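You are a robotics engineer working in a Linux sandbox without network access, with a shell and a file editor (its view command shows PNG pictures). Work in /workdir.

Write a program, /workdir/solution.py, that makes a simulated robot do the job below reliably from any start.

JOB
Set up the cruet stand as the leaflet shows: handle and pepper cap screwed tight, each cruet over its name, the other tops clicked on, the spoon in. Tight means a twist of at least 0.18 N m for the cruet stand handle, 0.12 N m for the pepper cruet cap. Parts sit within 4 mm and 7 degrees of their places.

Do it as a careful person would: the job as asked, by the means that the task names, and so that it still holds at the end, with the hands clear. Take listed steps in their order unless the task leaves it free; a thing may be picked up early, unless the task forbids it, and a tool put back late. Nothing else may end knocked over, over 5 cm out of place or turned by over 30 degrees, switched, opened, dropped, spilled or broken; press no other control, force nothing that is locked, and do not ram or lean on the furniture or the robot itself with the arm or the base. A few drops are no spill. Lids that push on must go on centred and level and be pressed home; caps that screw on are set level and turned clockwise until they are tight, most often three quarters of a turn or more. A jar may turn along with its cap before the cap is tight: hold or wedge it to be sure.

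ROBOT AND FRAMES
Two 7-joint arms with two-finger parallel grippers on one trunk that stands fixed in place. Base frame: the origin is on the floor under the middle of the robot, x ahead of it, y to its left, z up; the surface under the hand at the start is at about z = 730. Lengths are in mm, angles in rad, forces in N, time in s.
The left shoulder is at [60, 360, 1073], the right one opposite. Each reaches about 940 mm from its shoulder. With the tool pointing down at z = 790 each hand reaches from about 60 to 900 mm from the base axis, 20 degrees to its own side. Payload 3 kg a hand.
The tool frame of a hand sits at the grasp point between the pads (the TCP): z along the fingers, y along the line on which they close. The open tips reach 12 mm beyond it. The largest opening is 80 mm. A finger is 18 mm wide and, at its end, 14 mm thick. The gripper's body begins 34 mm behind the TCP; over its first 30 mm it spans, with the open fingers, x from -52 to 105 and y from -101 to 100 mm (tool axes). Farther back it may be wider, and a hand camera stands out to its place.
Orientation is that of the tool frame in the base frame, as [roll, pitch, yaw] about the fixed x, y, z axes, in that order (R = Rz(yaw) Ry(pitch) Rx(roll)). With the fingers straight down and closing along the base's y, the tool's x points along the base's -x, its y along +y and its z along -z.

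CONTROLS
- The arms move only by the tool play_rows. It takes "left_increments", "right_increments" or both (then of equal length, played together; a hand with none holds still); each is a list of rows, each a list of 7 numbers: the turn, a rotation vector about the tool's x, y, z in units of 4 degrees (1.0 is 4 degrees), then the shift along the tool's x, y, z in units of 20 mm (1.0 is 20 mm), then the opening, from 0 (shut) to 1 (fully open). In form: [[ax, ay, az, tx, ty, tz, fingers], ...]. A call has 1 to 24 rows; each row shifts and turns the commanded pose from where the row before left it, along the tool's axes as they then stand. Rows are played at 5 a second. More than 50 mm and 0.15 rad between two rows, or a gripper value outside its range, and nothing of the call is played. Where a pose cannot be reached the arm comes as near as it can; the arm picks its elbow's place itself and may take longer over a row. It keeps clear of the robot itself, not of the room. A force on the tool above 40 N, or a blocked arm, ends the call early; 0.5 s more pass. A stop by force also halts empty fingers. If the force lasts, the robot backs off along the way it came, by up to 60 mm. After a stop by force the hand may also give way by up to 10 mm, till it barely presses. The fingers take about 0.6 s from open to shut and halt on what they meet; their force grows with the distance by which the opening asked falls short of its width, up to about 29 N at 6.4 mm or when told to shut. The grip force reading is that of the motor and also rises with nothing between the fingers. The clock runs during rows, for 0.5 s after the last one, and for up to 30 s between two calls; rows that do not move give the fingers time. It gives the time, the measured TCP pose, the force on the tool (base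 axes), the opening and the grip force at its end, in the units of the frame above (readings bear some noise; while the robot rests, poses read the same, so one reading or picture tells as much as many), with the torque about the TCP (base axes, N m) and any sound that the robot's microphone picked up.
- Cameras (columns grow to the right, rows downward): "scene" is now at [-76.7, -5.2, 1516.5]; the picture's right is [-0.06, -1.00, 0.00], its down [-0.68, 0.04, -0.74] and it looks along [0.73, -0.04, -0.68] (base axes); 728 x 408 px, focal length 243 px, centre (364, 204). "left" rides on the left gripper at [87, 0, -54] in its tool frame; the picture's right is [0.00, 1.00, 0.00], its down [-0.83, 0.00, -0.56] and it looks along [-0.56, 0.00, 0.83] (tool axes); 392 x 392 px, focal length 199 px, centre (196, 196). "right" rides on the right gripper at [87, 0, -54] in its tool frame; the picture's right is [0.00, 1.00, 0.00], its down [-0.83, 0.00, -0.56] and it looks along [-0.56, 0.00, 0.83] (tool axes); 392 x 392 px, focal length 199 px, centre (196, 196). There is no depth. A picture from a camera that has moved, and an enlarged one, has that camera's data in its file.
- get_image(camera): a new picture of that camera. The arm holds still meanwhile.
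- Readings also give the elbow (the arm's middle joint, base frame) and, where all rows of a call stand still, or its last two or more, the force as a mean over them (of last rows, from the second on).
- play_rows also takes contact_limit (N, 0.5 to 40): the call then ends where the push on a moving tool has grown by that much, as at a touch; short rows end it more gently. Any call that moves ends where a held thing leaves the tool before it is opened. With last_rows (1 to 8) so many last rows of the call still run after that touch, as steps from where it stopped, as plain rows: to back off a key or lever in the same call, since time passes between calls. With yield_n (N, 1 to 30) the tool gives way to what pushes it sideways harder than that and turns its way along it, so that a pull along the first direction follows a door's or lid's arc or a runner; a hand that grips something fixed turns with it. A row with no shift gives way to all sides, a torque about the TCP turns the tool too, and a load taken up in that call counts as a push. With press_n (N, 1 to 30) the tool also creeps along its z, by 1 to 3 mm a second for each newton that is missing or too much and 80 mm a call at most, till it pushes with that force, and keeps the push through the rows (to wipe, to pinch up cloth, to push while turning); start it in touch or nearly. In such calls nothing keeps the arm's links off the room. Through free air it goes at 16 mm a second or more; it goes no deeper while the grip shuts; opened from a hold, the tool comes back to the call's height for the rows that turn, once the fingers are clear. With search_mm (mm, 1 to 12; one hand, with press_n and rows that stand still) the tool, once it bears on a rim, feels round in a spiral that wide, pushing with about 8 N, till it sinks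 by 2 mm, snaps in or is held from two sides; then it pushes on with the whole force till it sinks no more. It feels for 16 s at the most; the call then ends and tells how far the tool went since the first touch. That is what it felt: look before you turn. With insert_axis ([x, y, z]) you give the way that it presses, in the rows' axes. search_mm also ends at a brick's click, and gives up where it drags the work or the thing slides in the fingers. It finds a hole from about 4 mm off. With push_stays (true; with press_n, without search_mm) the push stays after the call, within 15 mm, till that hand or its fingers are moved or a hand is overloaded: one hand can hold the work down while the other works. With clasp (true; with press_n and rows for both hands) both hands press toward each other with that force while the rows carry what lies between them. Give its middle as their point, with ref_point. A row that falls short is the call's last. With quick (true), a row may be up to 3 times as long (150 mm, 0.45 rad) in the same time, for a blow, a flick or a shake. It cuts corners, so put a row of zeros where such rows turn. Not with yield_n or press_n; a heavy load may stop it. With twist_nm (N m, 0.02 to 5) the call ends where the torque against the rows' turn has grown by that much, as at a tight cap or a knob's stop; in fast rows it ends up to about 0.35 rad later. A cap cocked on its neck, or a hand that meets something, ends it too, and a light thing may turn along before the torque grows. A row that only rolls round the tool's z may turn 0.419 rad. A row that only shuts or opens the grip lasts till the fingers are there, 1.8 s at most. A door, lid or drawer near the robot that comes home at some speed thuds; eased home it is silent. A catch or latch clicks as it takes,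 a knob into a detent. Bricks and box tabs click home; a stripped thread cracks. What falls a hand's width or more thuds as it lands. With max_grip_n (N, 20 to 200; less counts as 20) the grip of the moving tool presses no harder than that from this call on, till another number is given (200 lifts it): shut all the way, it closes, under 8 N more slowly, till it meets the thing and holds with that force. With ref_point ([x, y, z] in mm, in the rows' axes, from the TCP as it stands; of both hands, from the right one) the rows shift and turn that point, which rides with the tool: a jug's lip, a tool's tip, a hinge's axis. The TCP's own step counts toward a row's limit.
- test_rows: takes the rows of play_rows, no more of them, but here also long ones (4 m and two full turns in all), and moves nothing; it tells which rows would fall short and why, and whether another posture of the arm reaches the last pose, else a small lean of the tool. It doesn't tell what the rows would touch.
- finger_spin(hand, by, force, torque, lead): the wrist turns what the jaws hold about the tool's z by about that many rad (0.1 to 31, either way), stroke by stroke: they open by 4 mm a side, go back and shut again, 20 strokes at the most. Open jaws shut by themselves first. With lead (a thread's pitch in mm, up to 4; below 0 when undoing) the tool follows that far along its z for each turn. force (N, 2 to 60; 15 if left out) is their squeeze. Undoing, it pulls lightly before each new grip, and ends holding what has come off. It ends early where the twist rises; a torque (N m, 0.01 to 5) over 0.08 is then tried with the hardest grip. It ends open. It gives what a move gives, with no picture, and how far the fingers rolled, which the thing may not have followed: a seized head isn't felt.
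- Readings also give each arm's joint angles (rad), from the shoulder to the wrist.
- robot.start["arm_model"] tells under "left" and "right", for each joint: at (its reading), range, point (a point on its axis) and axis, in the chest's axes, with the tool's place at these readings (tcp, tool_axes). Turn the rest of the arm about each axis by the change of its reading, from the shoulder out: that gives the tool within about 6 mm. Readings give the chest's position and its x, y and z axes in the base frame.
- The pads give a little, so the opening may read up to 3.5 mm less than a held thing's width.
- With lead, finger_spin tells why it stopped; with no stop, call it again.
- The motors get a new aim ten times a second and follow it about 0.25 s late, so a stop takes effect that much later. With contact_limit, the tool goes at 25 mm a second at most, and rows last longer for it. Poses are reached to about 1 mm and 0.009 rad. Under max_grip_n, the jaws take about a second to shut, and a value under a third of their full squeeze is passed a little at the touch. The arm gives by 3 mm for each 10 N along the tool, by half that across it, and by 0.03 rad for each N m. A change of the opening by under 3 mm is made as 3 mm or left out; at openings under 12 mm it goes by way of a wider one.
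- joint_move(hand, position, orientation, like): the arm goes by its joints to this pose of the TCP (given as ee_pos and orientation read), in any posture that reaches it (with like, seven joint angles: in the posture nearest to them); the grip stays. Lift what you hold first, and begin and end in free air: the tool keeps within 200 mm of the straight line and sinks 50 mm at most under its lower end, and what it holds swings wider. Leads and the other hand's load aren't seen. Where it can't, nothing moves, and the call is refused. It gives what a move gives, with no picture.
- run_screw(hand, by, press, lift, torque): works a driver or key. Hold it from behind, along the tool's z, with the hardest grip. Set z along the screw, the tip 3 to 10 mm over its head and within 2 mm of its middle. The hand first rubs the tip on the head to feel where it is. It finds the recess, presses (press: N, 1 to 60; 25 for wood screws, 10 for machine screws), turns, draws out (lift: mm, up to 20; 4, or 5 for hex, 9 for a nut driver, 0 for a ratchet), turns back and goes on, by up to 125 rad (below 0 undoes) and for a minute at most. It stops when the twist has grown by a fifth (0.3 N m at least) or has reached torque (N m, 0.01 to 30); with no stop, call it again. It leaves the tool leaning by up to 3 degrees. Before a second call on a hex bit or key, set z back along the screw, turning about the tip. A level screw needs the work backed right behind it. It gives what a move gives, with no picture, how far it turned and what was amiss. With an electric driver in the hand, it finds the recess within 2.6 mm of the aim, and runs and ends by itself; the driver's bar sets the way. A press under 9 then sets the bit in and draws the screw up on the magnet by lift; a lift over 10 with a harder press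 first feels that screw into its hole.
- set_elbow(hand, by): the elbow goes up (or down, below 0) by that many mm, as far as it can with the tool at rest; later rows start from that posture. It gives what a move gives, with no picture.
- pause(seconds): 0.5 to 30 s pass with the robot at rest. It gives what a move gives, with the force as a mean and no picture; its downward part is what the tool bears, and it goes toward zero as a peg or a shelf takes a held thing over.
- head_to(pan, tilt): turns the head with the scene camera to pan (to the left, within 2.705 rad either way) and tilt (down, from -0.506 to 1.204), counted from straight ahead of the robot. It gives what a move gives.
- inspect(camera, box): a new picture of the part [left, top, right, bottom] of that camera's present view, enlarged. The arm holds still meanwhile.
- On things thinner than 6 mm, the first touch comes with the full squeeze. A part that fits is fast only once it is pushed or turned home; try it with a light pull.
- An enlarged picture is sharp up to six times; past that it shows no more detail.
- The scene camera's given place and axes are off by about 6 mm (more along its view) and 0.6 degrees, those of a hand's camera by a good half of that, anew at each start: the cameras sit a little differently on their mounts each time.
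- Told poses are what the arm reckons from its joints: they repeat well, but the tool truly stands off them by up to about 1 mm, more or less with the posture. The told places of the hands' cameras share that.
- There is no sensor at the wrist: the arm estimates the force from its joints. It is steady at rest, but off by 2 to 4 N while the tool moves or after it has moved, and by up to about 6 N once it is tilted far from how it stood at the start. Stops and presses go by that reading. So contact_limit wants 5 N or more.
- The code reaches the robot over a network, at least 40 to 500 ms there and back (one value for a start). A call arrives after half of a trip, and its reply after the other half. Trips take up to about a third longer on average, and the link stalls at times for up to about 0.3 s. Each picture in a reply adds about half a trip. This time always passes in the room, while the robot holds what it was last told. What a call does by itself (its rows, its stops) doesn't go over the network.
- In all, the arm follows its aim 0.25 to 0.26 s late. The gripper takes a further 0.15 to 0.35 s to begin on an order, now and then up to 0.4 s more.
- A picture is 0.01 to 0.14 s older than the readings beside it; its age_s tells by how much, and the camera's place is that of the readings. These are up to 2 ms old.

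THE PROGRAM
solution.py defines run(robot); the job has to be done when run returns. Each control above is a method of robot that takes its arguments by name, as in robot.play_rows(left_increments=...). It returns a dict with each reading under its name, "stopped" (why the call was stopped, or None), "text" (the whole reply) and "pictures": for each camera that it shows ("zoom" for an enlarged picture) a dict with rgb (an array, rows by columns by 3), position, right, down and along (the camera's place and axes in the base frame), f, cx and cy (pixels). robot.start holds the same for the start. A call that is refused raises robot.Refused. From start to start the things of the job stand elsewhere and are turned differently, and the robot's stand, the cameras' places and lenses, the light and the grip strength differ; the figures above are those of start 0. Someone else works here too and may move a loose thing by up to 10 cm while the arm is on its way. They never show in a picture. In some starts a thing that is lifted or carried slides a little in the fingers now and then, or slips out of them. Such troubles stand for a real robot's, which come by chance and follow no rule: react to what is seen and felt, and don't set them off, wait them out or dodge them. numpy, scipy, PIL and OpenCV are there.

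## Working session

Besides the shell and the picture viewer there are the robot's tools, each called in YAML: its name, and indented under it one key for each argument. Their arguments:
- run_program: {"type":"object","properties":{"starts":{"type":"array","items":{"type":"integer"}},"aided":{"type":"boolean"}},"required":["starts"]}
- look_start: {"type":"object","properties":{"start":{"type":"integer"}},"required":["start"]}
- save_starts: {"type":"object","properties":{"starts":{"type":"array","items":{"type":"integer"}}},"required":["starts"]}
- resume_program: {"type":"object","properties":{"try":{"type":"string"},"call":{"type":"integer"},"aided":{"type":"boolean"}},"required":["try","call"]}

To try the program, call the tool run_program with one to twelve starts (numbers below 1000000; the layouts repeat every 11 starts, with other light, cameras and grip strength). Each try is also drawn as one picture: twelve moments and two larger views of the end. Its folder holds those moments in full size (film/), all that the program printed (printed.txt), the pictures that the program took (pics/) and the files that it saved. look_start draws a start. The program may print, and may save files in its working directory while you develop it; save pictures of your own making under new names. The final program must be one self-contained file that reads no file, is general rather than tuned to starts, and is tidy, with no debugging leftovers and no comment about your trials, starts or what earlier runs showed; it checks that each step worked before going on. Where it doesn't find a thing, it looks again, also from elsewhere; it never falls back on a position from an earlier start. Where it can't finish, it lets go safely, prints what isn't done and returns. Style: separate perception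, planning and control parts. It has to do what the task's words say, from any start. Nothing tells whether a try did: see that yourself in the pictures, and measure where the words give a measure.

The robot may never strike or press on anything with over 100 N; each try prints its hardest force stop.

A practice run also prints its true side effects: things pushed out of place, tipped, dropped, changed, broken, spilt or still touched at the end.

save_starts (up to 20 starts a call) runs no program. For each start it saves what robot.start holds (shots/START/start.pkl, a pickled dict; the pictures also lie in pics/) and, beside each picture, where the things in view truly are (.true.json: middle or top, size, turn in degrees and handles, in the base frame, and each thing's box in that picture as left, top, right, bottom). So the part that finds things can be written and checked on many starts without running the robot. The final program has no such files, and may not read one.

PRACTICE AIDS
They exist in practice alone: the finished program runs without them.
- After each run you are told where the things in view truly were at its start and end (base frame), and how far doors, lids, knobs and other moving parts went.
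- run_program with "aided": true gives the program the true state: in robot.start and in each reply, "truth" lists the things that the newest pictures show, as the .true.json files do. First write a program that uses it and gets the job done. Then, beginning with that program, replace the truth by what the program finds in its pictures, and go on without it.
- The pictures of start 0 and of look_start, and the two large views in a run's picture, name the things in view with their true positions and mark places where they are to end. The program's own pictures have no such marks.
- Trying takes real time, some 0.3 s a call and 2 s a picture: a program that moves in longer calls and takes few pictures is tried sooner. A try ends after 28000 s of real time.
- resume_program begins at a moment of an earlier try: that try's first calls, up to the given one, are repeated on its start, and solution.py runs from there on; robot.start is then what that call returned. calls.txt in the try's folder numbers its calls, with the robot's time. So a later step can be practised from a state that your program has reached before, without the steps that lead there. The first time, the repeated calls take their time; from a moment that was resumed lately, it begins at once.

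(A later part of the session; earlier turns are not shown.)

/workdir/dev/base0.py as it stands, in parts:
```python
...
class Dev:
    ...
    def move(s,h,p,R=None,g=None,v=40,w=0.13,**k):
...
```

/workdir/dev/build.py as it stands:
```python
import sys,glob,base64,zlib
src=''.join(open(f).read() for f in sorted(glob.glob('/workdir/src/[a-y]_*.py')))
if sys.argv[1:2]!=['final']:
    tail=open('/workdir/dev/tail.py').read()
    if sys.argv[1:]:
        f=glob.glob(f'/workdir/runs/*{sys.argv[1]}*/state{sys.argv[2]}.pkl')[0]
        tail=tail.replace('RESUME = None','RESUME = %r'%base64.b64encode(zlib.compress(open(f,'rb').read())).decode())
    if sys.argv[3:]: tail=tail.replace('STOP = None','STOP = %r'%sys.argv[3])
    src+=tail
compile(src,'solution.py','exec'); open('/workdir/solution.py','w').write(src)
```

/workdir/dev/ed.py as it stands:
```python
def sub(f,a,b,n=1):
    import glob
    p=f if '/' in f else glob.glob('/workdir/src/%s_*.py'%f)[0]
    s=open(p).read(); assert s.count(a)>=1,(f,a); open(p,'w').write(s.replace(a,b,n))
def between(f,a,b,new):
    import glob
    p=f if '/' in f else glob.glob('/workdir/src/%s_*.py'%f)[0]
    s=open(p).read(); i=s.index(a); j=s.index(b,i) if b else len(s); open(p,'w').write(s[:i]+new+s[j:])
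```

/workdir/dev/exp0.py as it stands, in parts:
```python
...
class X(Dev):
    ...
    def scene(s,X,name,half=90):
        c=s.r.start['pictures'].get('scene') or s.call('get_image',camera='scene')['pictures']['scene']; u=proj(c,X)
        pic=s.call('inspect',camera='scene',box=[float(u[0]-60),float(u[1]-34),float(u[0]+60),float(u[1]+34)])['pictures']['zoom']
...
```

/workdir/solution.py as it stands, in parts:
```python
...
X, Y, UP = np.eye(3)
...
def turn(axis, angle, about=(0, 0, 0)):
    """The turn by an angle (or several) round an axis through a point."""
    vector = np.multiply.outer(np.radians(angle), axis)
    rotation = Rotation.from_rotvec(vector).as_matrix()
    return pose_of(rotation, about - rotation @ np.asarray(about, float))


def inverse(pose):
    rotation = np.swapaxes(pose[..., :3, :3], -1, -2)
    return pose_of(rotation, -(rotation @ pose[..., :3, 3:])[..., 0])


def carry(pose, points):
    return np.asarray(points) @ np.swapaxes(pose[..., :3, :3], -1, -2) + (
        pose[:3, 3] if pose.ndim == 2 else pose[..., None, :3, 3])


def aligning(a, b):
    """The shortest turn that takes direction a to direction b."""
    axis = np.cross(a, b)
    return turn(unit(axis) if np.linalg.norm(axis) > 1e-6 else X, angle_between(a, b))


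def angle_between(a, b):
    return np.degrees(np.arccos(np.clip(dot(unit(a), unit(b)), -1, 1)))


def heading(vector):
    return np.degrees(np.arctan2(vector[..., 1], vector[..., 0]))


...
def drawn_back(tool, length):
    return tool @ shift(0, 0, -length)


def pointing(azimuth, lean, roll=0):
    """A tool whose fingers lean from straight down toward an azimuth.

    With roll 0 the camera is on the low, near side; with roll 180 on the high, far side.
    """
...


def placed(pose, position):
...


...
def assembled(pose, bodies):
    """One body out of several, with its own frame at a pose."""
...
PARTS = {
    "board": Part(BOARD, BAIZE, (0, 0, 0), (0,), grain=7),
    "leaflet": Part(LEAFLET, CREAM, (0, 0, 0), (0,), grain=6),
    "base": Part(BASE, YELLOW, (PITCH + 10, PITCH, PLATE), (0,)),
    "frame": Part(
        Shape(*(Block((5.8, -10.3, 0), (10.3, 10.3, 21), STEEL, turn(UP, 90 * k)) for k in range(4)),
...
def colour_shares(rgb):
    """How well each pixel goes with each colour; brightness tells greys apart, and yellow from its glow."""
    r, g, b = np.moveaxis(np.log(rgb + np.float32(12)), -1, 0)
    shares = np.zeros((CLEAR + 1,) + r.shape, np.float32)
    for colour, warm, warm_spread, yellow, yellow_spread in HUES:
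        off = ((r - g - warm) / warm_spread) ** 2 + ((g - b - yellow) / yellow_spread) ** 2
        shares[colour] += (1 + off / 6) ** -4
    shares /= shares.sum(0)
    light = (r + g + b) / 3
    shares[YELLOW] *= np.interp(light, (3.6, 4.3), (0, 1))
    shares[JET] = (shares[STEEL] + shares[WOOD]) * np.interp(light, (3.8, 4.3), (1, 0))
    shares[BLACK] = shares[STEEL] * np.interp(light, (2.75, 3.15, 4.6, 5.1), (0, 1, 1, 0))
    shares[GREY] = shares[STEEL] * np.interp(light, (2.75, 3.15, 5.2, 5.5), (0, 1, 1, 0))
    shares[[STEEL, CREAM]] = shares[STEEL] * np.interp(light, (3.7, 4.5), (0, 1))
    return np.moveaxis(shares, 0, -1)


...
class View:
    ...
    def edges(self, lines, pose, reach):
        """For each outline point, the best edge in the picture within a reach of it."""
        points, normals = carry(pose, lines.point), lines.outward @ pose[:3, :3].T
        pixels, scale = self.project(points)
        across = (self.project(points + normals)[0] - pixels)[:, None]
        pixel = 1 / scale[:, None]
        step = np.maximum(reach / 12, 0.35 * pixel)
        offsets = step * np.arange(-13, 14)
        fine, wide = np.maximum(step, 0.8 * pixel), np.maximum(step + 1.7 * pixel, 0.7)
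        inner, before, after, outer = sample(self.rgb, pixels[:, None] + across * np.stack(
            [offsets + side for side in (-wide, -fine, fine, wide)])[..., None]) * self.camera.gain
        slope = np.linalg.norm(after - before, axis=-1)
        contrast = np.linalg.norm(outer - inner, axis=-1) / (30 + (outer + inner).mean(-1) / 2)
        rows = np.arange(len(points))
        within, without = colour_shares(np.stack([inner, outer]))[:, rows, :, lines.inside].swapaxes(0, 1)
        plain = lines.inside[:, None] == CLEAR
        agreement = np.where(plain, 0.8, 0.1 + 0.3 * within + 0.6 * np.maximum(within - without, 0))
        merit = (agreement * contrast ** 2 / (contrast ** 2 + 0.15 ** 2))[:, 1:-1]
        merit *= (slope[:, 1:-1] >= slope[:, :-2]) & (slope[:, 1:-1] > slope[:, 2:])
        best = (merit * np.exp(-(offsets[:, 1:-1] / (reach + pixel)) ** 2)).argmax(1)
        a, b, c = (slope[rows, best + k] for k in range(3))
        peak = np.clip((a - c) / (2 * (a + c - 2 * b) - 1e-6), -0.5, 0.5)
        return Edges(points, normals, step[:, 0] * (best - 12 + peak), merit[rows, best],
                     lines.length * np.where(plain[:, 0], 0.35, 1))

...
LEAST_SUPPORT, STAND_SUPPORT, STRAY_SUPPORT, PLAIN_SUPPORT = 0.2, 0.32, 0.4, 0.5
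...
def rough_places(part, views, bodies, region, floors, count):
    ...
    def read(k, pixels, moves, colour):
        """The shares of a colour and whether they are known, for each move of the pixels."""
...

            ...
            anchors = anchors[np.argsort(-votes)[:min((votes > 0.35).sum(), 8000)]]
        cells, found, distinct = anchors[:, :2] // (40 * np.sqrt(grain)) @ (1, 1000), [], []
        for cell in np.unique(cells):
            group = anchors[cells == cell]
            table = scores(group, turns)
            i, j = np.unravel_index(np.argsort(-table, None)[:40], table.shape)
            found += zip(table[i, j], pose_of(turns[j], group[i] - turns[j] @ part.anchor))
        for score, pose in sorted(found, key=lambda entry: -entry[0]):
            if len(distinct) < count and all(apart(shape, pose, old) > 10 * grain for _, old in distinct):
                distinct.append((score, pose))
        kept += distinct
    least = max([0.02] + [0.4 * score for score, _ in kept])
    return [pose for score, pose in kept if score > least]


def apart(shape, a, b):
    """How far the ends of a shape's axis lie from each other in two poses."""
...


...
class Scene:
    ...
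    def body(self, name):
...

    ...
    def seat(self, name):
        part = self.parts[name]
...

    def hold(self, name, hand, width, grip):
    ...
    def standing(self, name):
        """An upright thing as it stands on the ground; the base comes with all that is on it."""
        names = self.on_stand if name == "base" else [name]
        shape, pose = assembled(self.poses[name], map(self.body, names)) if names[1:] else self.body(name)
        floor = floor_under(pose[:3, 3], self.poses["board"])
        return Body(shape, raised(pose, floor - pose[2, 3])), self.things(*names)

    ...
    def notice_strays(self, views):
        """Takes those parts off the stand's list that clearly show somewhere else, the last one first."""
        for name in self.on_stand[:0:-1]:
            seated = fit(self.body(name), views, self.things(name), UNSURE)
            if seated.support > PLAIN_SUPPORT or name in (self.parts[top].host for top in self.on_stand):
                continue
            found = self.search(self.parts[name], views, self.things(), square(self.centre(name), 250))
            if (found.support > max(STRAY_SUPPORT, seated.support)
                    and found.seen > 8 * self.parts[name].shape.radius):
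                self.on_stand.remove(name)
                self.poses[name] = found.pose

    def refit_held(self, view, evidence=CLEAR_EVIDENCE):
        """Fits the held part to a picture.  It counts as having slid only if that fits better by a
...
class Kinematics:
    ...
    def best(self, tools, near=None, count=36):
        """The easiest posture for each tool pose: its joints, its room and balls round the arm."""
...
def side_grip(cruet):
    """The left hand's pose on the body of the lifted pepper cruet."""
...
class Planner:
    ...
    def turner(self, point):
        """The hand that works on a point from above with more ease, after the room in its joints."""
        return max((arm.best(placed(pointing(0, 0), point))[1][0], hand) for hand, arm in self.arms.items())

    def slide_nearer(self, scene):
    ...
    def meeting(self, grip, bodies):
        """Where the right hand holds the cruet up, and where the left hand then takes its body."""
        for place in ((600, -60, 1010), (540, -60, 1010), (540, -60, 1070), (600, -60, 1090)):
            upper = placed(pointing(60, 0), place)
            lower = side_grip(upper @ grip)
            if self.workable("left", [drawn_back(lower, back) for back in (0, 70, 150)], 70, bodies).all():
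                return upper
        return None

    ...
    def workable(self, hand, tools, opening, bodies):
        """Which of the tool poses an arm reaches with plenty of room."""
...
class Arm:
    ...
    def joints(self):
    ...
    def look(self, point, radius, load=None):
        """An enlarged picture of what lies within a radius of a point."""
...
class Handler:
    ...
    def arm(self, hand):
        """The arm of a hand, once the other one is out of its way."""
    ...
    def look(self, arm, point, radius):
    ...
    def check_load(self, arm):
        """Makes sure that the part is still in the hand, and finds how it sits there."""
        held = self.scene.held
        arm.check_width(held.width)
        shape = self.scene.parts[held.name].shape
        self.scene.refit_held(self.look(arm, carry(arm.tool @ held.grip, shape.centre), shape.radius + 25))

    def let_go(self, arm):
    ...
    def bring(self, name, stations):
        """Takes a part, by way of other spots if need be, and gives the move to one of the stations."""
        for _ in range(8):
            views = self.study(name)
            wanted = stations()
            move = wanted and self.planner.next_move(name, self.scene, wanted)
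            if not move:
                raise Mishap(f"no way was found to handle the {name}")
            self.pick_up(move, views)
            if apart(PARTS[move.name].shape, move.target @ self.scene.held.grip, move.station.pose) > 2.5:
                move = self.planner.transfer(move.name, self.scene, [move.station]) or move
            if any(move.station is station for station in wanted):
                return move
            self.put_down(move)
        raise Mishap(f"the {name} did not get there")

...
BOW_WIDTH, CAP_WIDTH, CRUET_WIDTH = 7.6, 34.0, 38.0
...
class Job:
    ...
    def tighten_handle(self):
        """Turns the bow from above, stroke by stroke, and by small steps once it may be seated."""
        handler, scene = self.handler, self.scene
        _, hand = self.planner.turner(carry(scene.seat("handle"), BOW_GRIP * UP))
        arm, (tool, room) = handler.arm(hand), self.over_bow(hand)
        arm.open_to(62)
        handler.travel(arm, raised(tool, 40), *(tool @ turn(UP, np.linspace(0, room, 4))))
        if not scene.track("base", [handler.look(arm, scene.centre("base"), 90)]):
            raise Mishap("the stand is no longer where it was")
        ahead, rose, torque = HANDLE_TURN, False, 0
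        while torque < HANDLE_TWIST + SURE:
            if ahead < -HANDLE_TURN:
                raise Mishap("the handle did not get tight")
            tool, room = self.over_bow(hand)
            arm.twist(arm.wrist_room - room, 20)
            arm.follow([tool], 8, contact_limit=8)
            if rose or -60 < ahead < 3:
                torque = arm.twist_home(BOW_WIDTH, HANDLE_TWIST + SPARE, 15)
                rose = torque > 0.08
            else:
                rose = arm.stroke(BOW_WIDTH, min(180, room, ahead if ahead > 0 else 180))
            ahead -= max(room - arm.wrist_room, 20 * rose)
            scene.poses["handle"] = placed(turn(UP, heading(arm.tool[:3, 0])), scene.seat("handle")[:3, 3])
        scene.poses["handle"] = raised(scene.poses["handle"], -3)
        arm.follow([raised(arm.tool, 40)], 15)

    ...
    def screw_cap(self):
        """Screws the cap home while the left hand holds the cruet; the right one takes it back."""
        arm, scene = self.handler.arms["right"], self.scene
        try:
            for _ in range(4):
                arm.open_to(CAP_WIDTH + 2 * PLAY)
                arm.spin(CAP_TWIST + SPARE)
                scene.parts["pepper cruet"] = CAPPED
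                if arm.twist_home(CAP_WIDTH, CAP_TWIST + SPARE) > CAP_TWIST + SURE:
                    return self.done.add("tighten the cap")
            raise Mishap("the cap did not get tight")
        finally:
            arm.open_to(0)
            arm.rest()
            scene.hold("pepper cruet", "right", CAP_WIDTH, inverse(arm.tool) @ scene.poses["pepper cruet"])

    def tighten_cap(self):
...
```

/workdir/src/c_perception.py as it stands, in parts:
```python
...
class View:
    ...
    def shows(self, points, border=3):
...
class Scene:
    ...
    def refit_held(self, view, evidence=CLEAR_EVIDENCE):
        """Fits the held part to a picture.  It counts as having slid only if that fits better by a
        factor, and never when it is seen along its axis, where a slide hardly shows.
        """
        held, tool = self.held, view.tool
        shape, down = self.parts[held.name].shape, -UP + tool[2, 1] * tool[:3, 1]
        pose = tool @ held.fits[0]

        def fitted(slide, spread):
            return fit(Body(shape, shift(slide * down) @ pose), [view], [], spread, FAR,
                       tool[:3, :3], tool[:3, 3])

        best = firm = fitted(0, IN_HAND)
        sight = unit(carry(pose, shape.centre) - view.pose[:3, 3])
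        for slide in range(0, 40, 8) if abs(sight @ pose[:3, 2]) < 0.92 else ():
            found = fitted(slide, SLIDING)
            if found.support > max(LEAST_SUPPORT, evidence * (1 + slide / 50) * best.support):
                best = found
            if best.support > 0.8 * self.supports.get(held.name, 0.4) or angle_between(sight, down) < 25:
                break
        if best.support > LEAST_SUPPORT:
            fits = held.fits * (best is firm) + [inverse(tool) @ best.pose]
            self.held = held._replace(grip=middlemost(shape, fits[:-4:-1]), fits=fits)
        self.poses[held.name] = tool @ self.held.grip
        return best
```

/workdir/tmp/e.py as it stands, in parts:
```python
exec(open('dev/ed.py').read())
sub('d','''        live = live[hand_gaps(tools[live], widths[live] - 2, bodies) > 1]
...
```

```bash
cd /workdir && export OMP_NUM_THREADS=1 OPENBLAS_NUM_THREADS=1 && cp -r src /tmp/src_before_last_tidy && python - <<'EOF'
exec(open('dev/ed.py').read())
between('a','def aligning','def angle_between','')
sub('c','''"""How well each pixel goes with each colour; brightness tells greys apart, and yellow from its glow."""''',
 '''"""How well each pixel goes with each colour.

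    Brightness tells the greys apart, and yellow from the glow that it casts.
    """''')
sub('c','''        within, without = colour_shares(np.stack([inner, outer]))[:, rows, :, lines.inside].swapaxes(0, 1)
''','''        shares = colour_shares(np.stack([inner, outer]))
        within, without = shares[:, rows, :, lines.inside].swapaxes(0, 1)
''')
sub('c','''            if len(distinct) < count and all(apart(shape, pose, old) > 10 * grain for _, old in distinct):
''','''            if len(distinct) < count and all(apart(shape, pose, old) > 10 * grain
                                             for _, old in distinct):
''')
sub('c','''        shape, pose = assembled(self.poses[name], map(self.body, names)) if names[1:] else self.body(name)
''','''        bodies = [self.body(one) for one in names]
        shape, pose = assembled(self.poses[name], bodies) if bodies[1:] else bodies[0]
''')
sub('c','''            if seated.support > PLAIN_SUPPORT or name in (self.parts[top].host for top in self.on_stand):
''','''            bears_another = name in (self.parts[top].host for top in self.on_stand)
            if seated.support > PLAIN_SUPPORT or bears_another:
''')
sub('d','''        """The hand that works on a point from above with more ease, after the room in its joints."""
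        return max((arm.best(placed(pointing(0, 0), point))[1][0], hand) for hand, arm in self.arms.items())
''','''        """The room in the joints of the arm that works on a point from above best, and its hand."""
        tool = placed(pointing(0, 0), point)
        return max((arm.best(tool)[1][0], hand) for hand, arm in self.arms.items())
''')
sub('d','''            lower = side_grip(upper @ grip)
            if self.workable("left", [drawn_back(lower, back) for back in (0, 70, 150)], 70, bodies).all():
''','''            approach = [drawn_back(side_grip(upper @ grip), back) for back in (0, 70, 150)]
            if self.workable("left", approach, 70, bodies).all():
''')
sub('f','''        self.scene.refit_held(self.look(arm, carry(arm.tool @ held.grip, shape.centre), shape.radius + 25))
''','''        centre = carry(arm.tool @ held.grip, shape.centre)
        self.scene.refit_held(self.look(arm, centre, shape.radius + 25))
''')
sub('f','''            if apart(PARTS[move.name].shape, move.target @ self.scene.held.grip, move.station.pose) > 2.5:
''','''            landing = move.target @ self.scene.held.grip
            if apart(PARTS[move.name].shape, landing, move.station.pose) > 2.5:
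''')
sub('g','''            scene.poses["handle"] = placed(turn(UP, heading(arm.tool[:3, 0])), scene.seat("handle")[:3, 3])
''','''            scene.poses["handle"] = placed(turn(UP, heading(arm.tool[:3, 0])),
                                           scene.seat("handle")[:3, 3])
''')
sub('g','''            scene.hold("pepper cruet", "right", CAP_WIDTH, inverse(arm.tool) @ scene.poses["pepper cruet"])
''','''            grip = inverse(arm.tool) @ scene.poses["pepper cruet"]
            scene.hold("pepper cruet", "right", CAP_WIDTH, grip)
''')
EOF
awk 'length>105 {print FILENAME": "FNR": "length}' src/*.py; python dev/build.py final; python -m pyflakes solution.py 2>&1 | head; python -c "import solution; print('ok')"; cat dev/tail.py | head -150
```

```text
src/c_perception.py: 516: 106
python3.13: No module named pyflakes
ok


# ---- development only
import pickle, time, base64, traceback, zlib
RESUME = None
STOP = None
_L = open("log.txt", "a"); _S = {"n": 0, "truth": {}, "views": [], "t0": time.time()}
TRUE={'base':'cruet stand base','frame':'cruet ring frame','handle':'cruet stand handle','pepper cap':'pepper cruet cap','mustard lid':'mustard cruet lid','spoon':'mustard spoon','board':'green baize board','leaflet':'cruet stand leaflet'}
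np.set_printoptions(suppress=True, linewidth=200, precision=1)
def note(*a): print(*a, file=_L, flush=True)
def desc(T):
    z=T[:3,2]; lean=angle_between(z,-UP); az=heading(z) if lean>3 else heading(-T[:3,0]); return '%s az%.0f l%.0f r%d'%(T[:3,3],az,lean,180*(T[2,0]>0.06))
_STD=("stopped","text","clock","pictures","truth","chest position","chest axes","head pan, tilt","arm_model")
_call = Link.__call__
def _logged(self, name, **k):
    _S["n"] += 1
    try: r = _call(self, name, **k)
    except Refusal as e: note("   ", _S["n"], "REFUSED", e, np.array(k["position"]) if name == "joint_move" else "", np.array(k.get("like", []))); _S["n"] -= 1; raise
    for t in r.get("truth", []): _S["truth"][t["name"]] = (t, _S["n"])
    extra = {a: b for a, b in r.items() if a not in _STD and not a.startswith(("left_", "right_")) and "joints allow" not in a and "stops so far" not in a and "stopped in" not in a}
    h = k.get("hand") or k.get("camera") or next((a[:-11] for a in k if a.endswith("_increments")), None)
    if name in ("play_rows", "joint_move", "finger_spin"):
        R = self.readings; T = pose_of(Rotation.from_euler("xyz", R[h + "_orientation"]).as_matrix(), R[h + "_ee_pos"])
        o = {a: b for a, b in k.items() if a in ("press_n", "contact_limit", "twist_nm", "search_mm")}
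        note("   ", _S["n"], name[:5], h[0], len(k.get(h + "_increments", [])), o or "", desc(T), "F", np.array(R[h + "_ft_force"]), "Mz", R[h + "_moment"][2], "w", R[h + "_gripper_width"], "q", np.array(R[h + "_joint angles"])[3:], (r["stopped"] or "").replace("the force on the tool changed by as much as was asked", "touch").replace("stopped in ", "").split("; the commanded")[0][:200], extra or "")
    elif extra and name != "inspect" and (name != "test_rows" or any("short" in a for a in extra)): note("   ", _S["n"], name, str(extra)[:260])
    return r
Link.__call__ = _logged
_look = Arm.look
def _looked(self, point, radius, load=None):
    v = _look(self, point, radius, load); v.n = _S["n"]; sc = _S["job"].scene
    pic = {a: b for a, b in self.link.readings["pictures"]["zoom"].items() if a != "rgb"}
    _S["views"].append(dict(n=v.n, hand=self.hand, pic=pic, tool=v.tool, width=self.width, error=self.camera.error, gain=self.camera.gain, mount=self.camera.mount, poses=dict(sc.poses), held=sc.held and tuple(sc.held), on=list(sc.on_stand), capped=(sc.parts["pepper cruet"] is CAPPED) + 2 * (sc.parts["pepper cruet"] is LOOSELY_CAPPED), truth={a: b[0] for a, b in _S["truth"].items() if b[1] == v.n}))
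    pickle.dump(_S["views"], open("views.pkl", "wb")); note("    look", v.n, "pic", len(_S["views"]))
    return v
Arm.look = _looked
def err(sc, name):
    t = _S["truth"].get(TRUE.get(name, name))
    if name not in sc.poses: return "-"
    P = sc.poses[name]; c = carry(P, PARTS[name].shape.centre); tilt = angle_between(P[:3, 2], UP)
    if not t: return "%s t%.0f" % (c, tilt)
    return "err %s t%.0f/%.0f y%.0f/%.0f@%d" % (c - t[0]["centre"], tilt, t[0]["tilt"], heading(P[:3, 0]), t[0]["yaw"], _S["n"] - t[1])
_fit = fit
def fit(*a, **k):
    _S["fit2"] = _S.get("fit"); _S["fit"] = _fit(*a, **k); return _S["fit"]
def _wrap(cls, m, after=None):
    f = getattr(cls, m)
    def g(self, *a, **k):
        if not after: note(m, *[x if isinstance(x, str) else "%s %s %s -> %s" % (x.name, x.hand, desc(x.source), x.target is not None and desc(x.target)) for x in a if isinstance(x, (str, Move))], "[%.0fs]" % (time.time() - _S["t0"]))
        r = f(self, *a, **k)
        if after and (t := after(self, r, *a)): note("  ", m, t)
        return r
    setattr(cls, m, g)
_wrap(Scene, "notice_strays", lambda s, r, *a: str(s.on_stand))
for m in ("study", "check_seat", "reach_for", "recover", "put_down", "insert", "press_home", "let_go", "survey", "calibrate", "find_stand"): _wrap(Handler, m)
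_wrap(Scene, "find", lambda s, r, n, *a: "%s %s s%.2f %s" % (n, r, s.supports.get(n, 0), err(s, n)))
_wrap(Scene, "looks_otherwise", lambda s, r, *a: "TRUE" * bool(r))
_wrap(Scene, "refit", lambda s, r, n, *a: "%s %s s%.2f %s" % (n, r, _S["fit"].support, err(s, n)))
_wrap(Scene, "is_seated", lambda s, r, n, *a: "%s %s s%.2f seen %.0f off %s %.1f %s" % (n, r, _S["fit"].support, _S["fit"].seen, _S["fit"].pose[:3, 3] - s.seat(n)[:3, 3], apart(s.parts[n].shape, _S["fit"].pose, s.seat(n)), err(s, n)))
_wrap(Scene, "track", lambda s, r, n, v, *a: "%s %s %d views s%.2f/%.2f seen %.0f/%.0f %s" % (n, r, len(v), _S["fit2"].support, _S["fit"].support, _S["fit2"].seen, _S["fit"].seen, err(s, n)))
_wrap(Scene, "track_host", lambda s, r, n, *a: "%s %s" % (r, err(s, n)) if n in s.on_stand[1:] else "")
_wrap(Scene, "find_stand", lambda s, r, *a: "%s %s" % (r, err(s, "base")))
_wrap(Scene, "refit_held", lambda s, r, *a: "%s%s s%.2f seen %.0f %s in tool %s lean %.1f" % (s.held.name, " SLID" * (len(s.held.fits) == 1), r.support, r.seen, err(s, s.held.name), s.held.grip[:3, 3], np.degrees(np.arctan2(s.held.grip[0, 2], -s.held.grip[2, 2]))))
_wrap(Arm, "twist_home", lambda s, r, *a: "%.2f" % r)
_wrap(Handler, "sink", lambda s, r, arm, tool: "%s %s short %.1f" % (s.scene.held.name, r, arm.tool[2, 3] - tool[2, 3]))
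_steps = Job.steps
def _marked(self):
    def mark(goal, step):
        def go(*a):
            h = self.handler; sc = self.scene
            state = dict(n=_S["n"], start=_S["start"], job={a: b for a, b in vars(self).items() if a not in ("handler", "scene", "planner")}, parked=h.parked,
                         scene={a: b for a, b in vars(sc).items() if a not in ("parts", "held")}, held=sc.held and tuple(sc.held), capped=(sc.parts["pepper cruet"] is CAPPED) + 2 * (sc.parts["pepper cruet"] is LOOSELY_CAPPED),
                         arms={a: (b.opening, vars(b.camera)) for a, b in h.arms.items()})
            pickle.dump(state, open("state%d.pkl" % _S["n"], "wb")); note("=====", goal, a, "call", _S["n"], "[%.0fs]" % (time.time() - _S["t0"]))
            if goal == STOP: raise SystemExit
            try: return step(*a)
            except Mishap as e: note("!!!!! MISHAP", e); raise
        return goal, go
    return dict(mark(*s) for s in _steps(self).items())
Job.steps = _marked
OFFSET = None
if OFFSET:
    _aim = Handler.aim
    Handler.aim = lambda self, *a: shift(OFFSET) @ _aim(self, *a)
def run(robot):
    if RESUME:
        st = pickle.loads(zlib.decompress(base64.b64decode(RESUME))); robot.start.update(st["start"]); _S["n"] = st["n"]
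    _S["start"] = {"arm_model": robot.start["arm_model"], "chest position": robot.start["chest position"], "pictures": {h: {**robot.start["pictures"][h], "rgb": [0] * 392} for h in HANDS}}
    job = _S["job"] = Job(robot)
    if RESUME:
        vars(job).update(st["job"]); job.done = set(job.done) if isinstance(job.done, set) else set(list(_steps(job))[:len(job.done)]); vars(job.scene).update(st["scene"]); job.scene.held = st["held"] and Held(*st["held"]); job.handler.parked = st["parked"]
        if st["capped"]: job.scene.parts["pepper cruet"] = [0, CAPPED, LOOSELY_CAPPED][st["capped"]]
        for a, (o, c) in st["arms"].items(): job.handler.arms[a].opening = o; vars(job.handler.arms[a].camera).update(c)
    try: job.run()
    except SystemExit: pass
    note("END [%.0fs]" % (time.time() - _S["t0"]))
```

```bash
cd /workdir && python - <<'EOF'
exec(open('dev/ed.py').read())
sub('c','''        """Fits the held part to a picture.  It counts as having slid only if that fits better by a
        factor, and never when it is seen along its axis, where a slide hardly shows.
        """''','''        """Fits the held part to a picture.

        It counts as having slid only if that fits better by a factor, and never when it is seen
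        along its axis, where a slide hardly shows.
        """''')
EOF
sed -n 516p src/c_perception.py; awk 'length>105 {print FILENAME": "FNR": "length}' src/*.py
```

```text
        """Takes those parts off the stand's list that clearly show somewhere else, the last one first."""
src/c_perception.py: 516: 106
```

```bash
cd /workdir && python - <<'EOF'
exec(open('dev/ed.py').read())
sub('c','''"""Takes those parts off the stand's list that clearly show somewhere else, the last one first."""''','''"""Strikes off the stand's list, from its end, the parts that clearly show somewhere else."""''')
EOF
python dev/build.py final; python -c "import solution; print('ok')"; cp solution.py /tmp/final_v1.py; md5sum solution.py
```

```text
ok
3eb82aec0922172717b7650c3bd2cdad  solution.py
```

run_program:
  starts: [132,133,135,136]
  aided: false

```text
start 132: the program ran to its end; ended at 1983 s after 1003 calls; force stops 0; side effects: none; picture: runs/040_start132/film.png
truly, at the start (base frame, mm): cruet stand base middle [741.0, -47.0, 782.0], turned -91.0 degrees; cruet ring frame middle [839.0, -381.0, 752.0], turned 88.0 degrees; oil cruet middle [793.0, 218.0, 784.0], turned -1.0 degrees; vinegar cruet middle [622.0, 205.0, 784.0], turned -77.0 degrees; pepper cruet middle [873.0, 84.0, 777.0], turned 131.0 degrees; mustard cruet middle [870.0, -26.0, 774.0], turned 7.0 degrees; mustard spoon middle [851.0, -253.0, 751.0], turned -92.0 degrees; cruet stand handle middle [665.0, -277.0, 749.0], turned 36.0 degrees; oil stopper middle [705.0, 306.0, 752.0], turned 164.0 degrees; vinegar stopper middle [765.0, 67.0, 752.0], turned -2.0 degrees; pepper cruet cap middle [753.0, -216.0, 755.0], turned 173.0 degrees; mustard cruet lid middle [603.0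, -395.0, 750.0], turned -141.0 degrees; green baize board middle [741.0, -47.0, 758.0], turned -91.0 degrees
truly, at the end (base frame, mm): cruet stand base middle [742.0, -47.0, 782.0], turned -93.0 degrees; cruet ring frame middle [741.0, -47.0, 797.0], turned 86.0 degrees; oil cruet middle [772.0, -20.0, 798.0], turned -17.0 degrees; vinegar cruet middle [710.0, -74.0, 798.0], turned -80.0 degrees; pepper cruet middle [769.0, -77.0, 791.0], turned -58.0 degrees; mustard cruet middle [714.0, -17.0, 788.0], turned 36.0 degrees; mustard spoon middle [714.0, -17.0, 822.0], turned 61.0 degrees; cruet stand handle middle [742.0, -47.0, 866.0], turned 97.0 degrees; oil stopper middle [772.0, -20.0, 847.0], turned 79.0 degrees; vinegar stopper middle [710.0, -74.0, 850.0], turned -127.0 degrees; pepper cruet cap middle [769.0, -77.0, 829.0], turned -180.0 degrees; mustard cruet lid middle [714.0, -17.0, 822.0], turned -129.0 degrees

start 133: the program ran to its end; ended at 831 s after 393 calls; force stops 0; side effects: none; picture: runs/040_start133/film.png
truly, at the start (base frame, mm): cruet stand base middle [758.0, 14.0, 782.0], turned -87.0 degrees; cruet ring frame middle [876.0, -281.0, 752.0], turned -63.0 degrees; oil cruet middle [683.0, 438.0, 747.0], turned 9.0 degrees; vinegar cruet middle [754.0, 251.0, 784.0], turned 121.0 degrees; pepper cruet middle [878.0, -8.0, 777.0], turned -109.0 degrees; mustard cruet middle [886.0, 91.0, 774.0], turned 139.0 degrees; mustard spoon middle [766.0, -240.0, 751.0], turned -153.0 degrees; cruet stand handle middle [805.0, -170.0, 749.0], turned -13.0 degrees; oil stopper middle [630.0, 352.0, 752.0], turned 63.0 degrees; vinegar stopper middle [700.0, 136.0, 752.0], turned 90.0 degrees; pepper cruet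 cap middle [660.0, -314.0, 755.0], turned 96.0 degrees; mustard cruet lid middle [638.0, -153.0, 750.0], turned 84.0 degrees; green baize board middle [758.0, 14.0, 758.0], turned -87.0 degrees
truly, at the end (base frame, mm): cruet stand base middle [758.0, 14.0, 782.0], turned -87.0 degrees; cruet ring frame middle [758.0, 14.0, 797.0], turned -87.0 degrees; oil cruet middle [683.0, 438.0, 747.0], turned 9.0 degrees; vinegar cruet middle [754.0, 251.0, 784.0], turned 121.0 degrees; pepper cruet middle [669.0, -231.0, 777.0], turned -158.0 degrees; mustard cruet middle [886.0, 91.0, 774.0], turned 139.0 degrees; mustard spoon middle [766.0, -240.0, 751.0], turned -153.0 degrees; cruet stand handle middle [856.0, 116.0, 750.0], turned 141.0 degrees; oil stopper middle [630.0, 352.0, 752.0], turned 63.0 degrees; vinegar stopper middle [700.0, 136.0, 752.0], turned 88.0 degrees; pepper cruet cap middle [660.0, -314.0, 755.0], turned 96.0 degrees; mustard cruet lid middle [638.0, -153.0, 750.0], turned 84.0 degrees
While trying to mount the handle: the right hand lost what it held.
While trying to mount the handle: no way was found to handle the handle.
While trying to mount the handle: no way was found to handle the handle.
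While trying to mount the handle: no way was found to handle the handle.
While trying to mount the handle: no way was found to handle the handle.
While trying to mount the handle: no way was found to handle the handle.
Not done: mount the handle; tighten the handle; set the cap on; tighten the cap; mount the oil cruet; mount the vinegar cruet; mount the pepper cruet; mount the mustard cruet; mount the oil stopper; click the oil stopper on; mount the vinegar stopper; click the vinegar stopper on; mount the mustard lid; click the mustard lid on; mount the spoon; check the stand

start 135: the program ran to its end; ended at 2212 s after 1065 calls; force stops 0; side effects: none; picture: runs/040_start135/film.png
truly, at the start (base frame, mm): cruet stand base middle [745.0, 40.0, 782.0], turned -90.0 degrees; cruet ring frame middle [838.0, -301.0, 752.0], turned -107.0 degrees; oil cruet middle [763.0, 271.0, 784.0], turned 169.0 degrees; vinegar cruet middle [659.0, 330.0, 784.0], turned -105.0 degrees; pepper cruet middle [850.0, 394.0, 777.0], turned -144.0 degrees; mustard cruet middle [789.0, 341.0, 774.0], turned -179.0 degrees; mustard spoon middle [779.0, -145.0, 751.0], turned -63.0 degrees; cruet stand handle middle [901.0, -158.0, 745.0], turned 133.0 degrees; oil stopper middle [636.0, 104.0, 752.0], turned -135.0 degrees; vinegar stopper middle [701.0, 165.0, 752.0], turned -25.0 degrees; pepper cruet cap middle [719.0, -201.0, 755.0], turned 6.0 degrees; mustard cruet lid middle [718.0, -296.0, 750.0], turned 123.0 degrees; green baize board middle [745.0, 40.0, 758.0], turned -90.0 degrees
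truly, at the end (base frame, mm): cruet stand base middle [743.0, 40.0, 782.0], turned -93.0 degrees; cruet ring frame middle [742.0, 40.0, 797.0], turned -93.0 degrees; oil cruet middle [772.0, 68.0, 798.0], turned 114.0 degrees; vinegar cruet middle [713.0, 14.0, 798.0], turned -138.0 degrees; pepper cruet middle [770.0, 11.0, 791.0], turned -126.0 degrees; mustard cruet middle [717.0, 70.0, 788.0], turned 153.0 degrees; mustard spoon middle [716.0, 70.0, 822.0], turned 78.0 degrees; cruet stand handle middle [743.0, 40.0, 866.0], turned 83.0 degrees; oil stopper middle [772.0, 68.0, 847.0], turned 77.0 degrees; vinegar stopper middle [713.0, 14.0, 850.0], turned 171.0 degrees; pepper cruet cap middle [770.0, 11.0, 829.0], turned -100.0 degrees; mustard cruet lid middle [717.0, 70.0, 822.0], turned -20.0 degrees
While trying to set the cap on: the pepper cruet is no longer where it was.

start 136: the program ran to its end; ended at 2123 s after 1042 calls; force stops 0; side effects: none; picture: runs/040_start136/film.png
truly, at the start (base frame, mm): cruet stand base middle [745.0, 40.0, 782.0], turned -90.0 degrees; cruet ring frame middle [816.0, -262.0, 752.0], turned 103.0 degrees; oil cruet middle [953.0, 232.0, 754.0], turned 96.0 degrees; vinegar cruet middle [682.0, 349.0, 784.0], turned 145.0 degrees; pepper cruet middle [780.0, 463.0, 749.0], turned -180.0 degrees; mustard cruet middle [797.0, 233.0, 774.0], turned 47.0 degrees; mustard spoon middle [621.0, -177.0, 751.0], turned 74.0 degrees; cruet stand handle middle [870.0, -158.0, 749.0], turned 50.0 degrees; oil stopper middle [622.0, 340.0, 752.0], turned 64.0 degrees; vinegar stopper middle [789.0, 175.0, 752.0], turned 51.0 degrees; pepper cruet cap middle [702.0, -302.0, 755.0], turned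 164.0 degrees; mustard cruet lid middle [756.0, -146.0, 750.0], turned 144.0 degrees; green baize board middle [745.0, 40.0, 758.0], turned -90.0 degrees
truly, at the end (base frame, mm): cruet stand base middle [746.0, 39.0, 782.0], turned -92.0 degrees; cruet ring frame middle [746.0, 39.0, 797.0], turned 88.0 degrees; oil cruet middle [776.0, 67.0, 798.0], turned 2.0 degrees; vinegar cruet middle [717.0, 10.0, 798.0], turned 91.0 degrees; pepper cruet middle [775.0, 9.0, 791.0], turned -95.0 degrees; mustard cruet middle [719.0, 69.0, 788.0], turned 31.0 degrees; mustard spoon middle [719.0, 69.0, 822.0], turned 98.0 degrees; cruet stand handle middle [746.0, 39.0, 866.0], turned 96.0 degrees; oil stopper middle [776.0, 67.0, 847.0], turned 65.0 degrees; vinegar stopper middle [717.0, 10.0, 850.0], turned -130.0 degrees; pepper cruet cap middle [775.0, 9.0, 829.0], turned 101.0 degrees; mustard cruet lid middle [719.0, 69.0, 822.0], turned 73.0 degrees
While trying to mount the handle: the left hand lost what it held.
```

View /workdir/runs/040_start133/film.png

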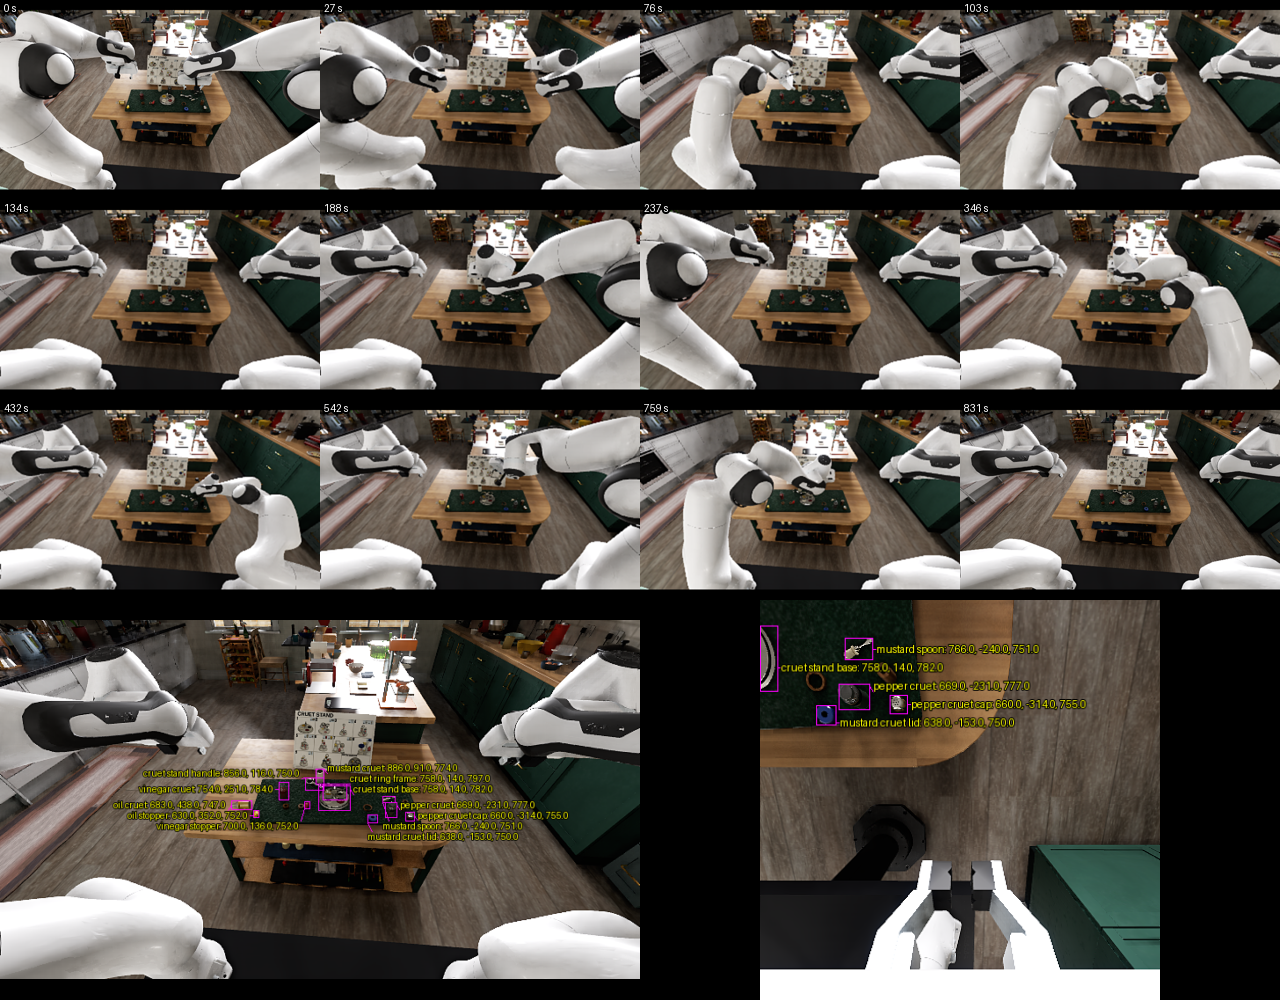

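```bash
cd /workdir; ls runs/040_start133 runs/040_start133/film; ls runs/040_start133/pics | grep png | tail -60 | tr '\n' ' '; sed -n '1,400p' runs/040_start133/calls.txt | cut -c1-150 | sed -n '235,330p'
```

```text
runs/040_start133:
calls.txt
film
film.png
pics
printed.txt
solution.py

runs/040_start133/film:
00_0s.png
01_27s.png
02_76s.png
03_103s.png
04_134s.png
05_188s.png
06_237s.png
07_346s.png
08_432s.png
09_542s.png
10_759s.png
11_831s.png
135_zoom.png 144_zoom.png 146_zoom.png 148_zoom.png 150_zoom.png 158_zoom.png 160_zoom.png 162_zoom.png 164_zoom.png 175_zoom.png 177_zoom.png 180_zoom.png 182_zoom.png 186_zoom.png 188_zoom.png 190_zoom.png 193_zoom.png 198_zoom.png 202_zoom.png 209_zoom.png 212_zoom.png 220_zoom.png 224_zoom.png 233_zoom.png 237_zoom.png 244_zoom.png 247_zoom.png 255_zoom.png 259_zoom.png 262_zoom.png 265_zoom.png 272_zoom.png 275_zoom.png 279_zoom.png 283_zoom.png 293_zoom.png 296_zoom.png 304_zoom.png 334_zoom.png 338_zoom.png 342_zoom.png 347_zoom.png 354_zoom.png 358_zoom.png 366_zoom.png 370_zoom.png 374_zoom.png 379_zoom.png 386_zoom.png 390_zoom.png 395_zoom.png 399_zoom.png 406_zoom.png 410_zoom.png 415_zoom.png 419_zoom.png 426_zoom.png 430_zoom.png 435_zoom.png 439_zoom.png 235 466.7 s pause
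236 467.1 s inspect
237 468.4 s test_rows
238 470.9 s play_rows
239 472.3 s pause
240 472.7 s inspect
241 473.2 s test_rows
242 476.0 s play_rows
243 477.3 s pause
244 477.7 s inspect
245 485.4 s play_rows
246 488.3 s play_rows
247 495.1 s joint_move
248 496.4 s pause
249 496.9 s test_rows
250 500.8 s play_rows
251 501.9 s play_rows
252 503.2 s pause
253 503.6 s inspect
254 506.0 s play_rows
255 507.5 s pause
256 507.9 s inspect
257 513.1 s play_rows
258 514.4 s play_rows
259 516.3 s play_rows
260 517.6 s pause
261 519.3 s play_rows
262 520.6 s pause
263 521.0 s inspect
264 526.0 s play_rows
265 528.3 s joint_move
266 529.6 s pause
267 531.5 s joint_move
268 532.8 s pause
269 534.7 s joint_move
270 536.1 s pause
271 538.0 s joint_move
272 539.4 s pause
273 541.6 s joint_move
274 543.0 s pause
275 544.9 s joint_move
276 546.3 s pause
277 548.1 s joint_move
278 549.4 s pause
279 549.8 s test_rows
280 552.8 s play_rows
281 554.2 s pause
282 556.0 s play_rows
283 561.5 s play_rows
284 564.0 s play_rows
285 569.0 s joint_move
286 570.3 s pause
287 570.8 s test_rows
288 573.2 s play_rows
289 574.6 s pause
290 575.0 s inspect
291 575.6 s test_rows
292 578.3 s play_rows
293 579.7 s pause
294 580.0 s inspect
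295 596.0 s test_rows
296 597.8 s play_rows
297 599.2 s pause
298 599.6 s inspect
299 600.2 s test_rows
300 602.9 s play_rows
301 604.3 s pause
302 604.7 s inspect
303 614.1 s play_rows
304 617.0 s joint_move
305 618.4 s pause
306 618.8 s test_rows
307 623.4 s play_rows
308 624.8 s pause
309 625.2 s inspect
310 625.8 s test_rows
311 628.5 s play_rows
312 629.9 s pause
313 630.2 s inspect
314 638.5 s pause
315 640.0 s play_rows
316 645.7 s play_rows
317 646.1 s test_rows
318 648.6 s play_rows
319 649.9 s pause
320 650.3 s inspect
321 650.8 s test_rows
322 653.5 s play_rows
323 654.8 s pause
324 655.2 s inspect
325 666.7 s test_rows
326 669.3 s play_rows
327 670.8 s pause
328 671.2 s inspect
329 671.8 s test_rows
330 674.5 s play_rows
```

```bash
cd /workdir && python - <<'EOF'
from PIL import Image, ImageDraw
ns=[293,296,304,334,338,342,347,354,358,374,379,395]
W=Image.new('RGB',(4*400,3*400))
for i,n in enumerate(ns):
    im=Image.open(f'runs/040_start133/pics/{n}_zoom.png').resize((400,400)); ImageDraw.Draw(im).text((4,4),str(n),fill='yellow'); W.paste(im,(i%4*400,i//4*400))
W.save('tmp/a.png')
EOF
python dev/build.py
```

```text
(no output)
```

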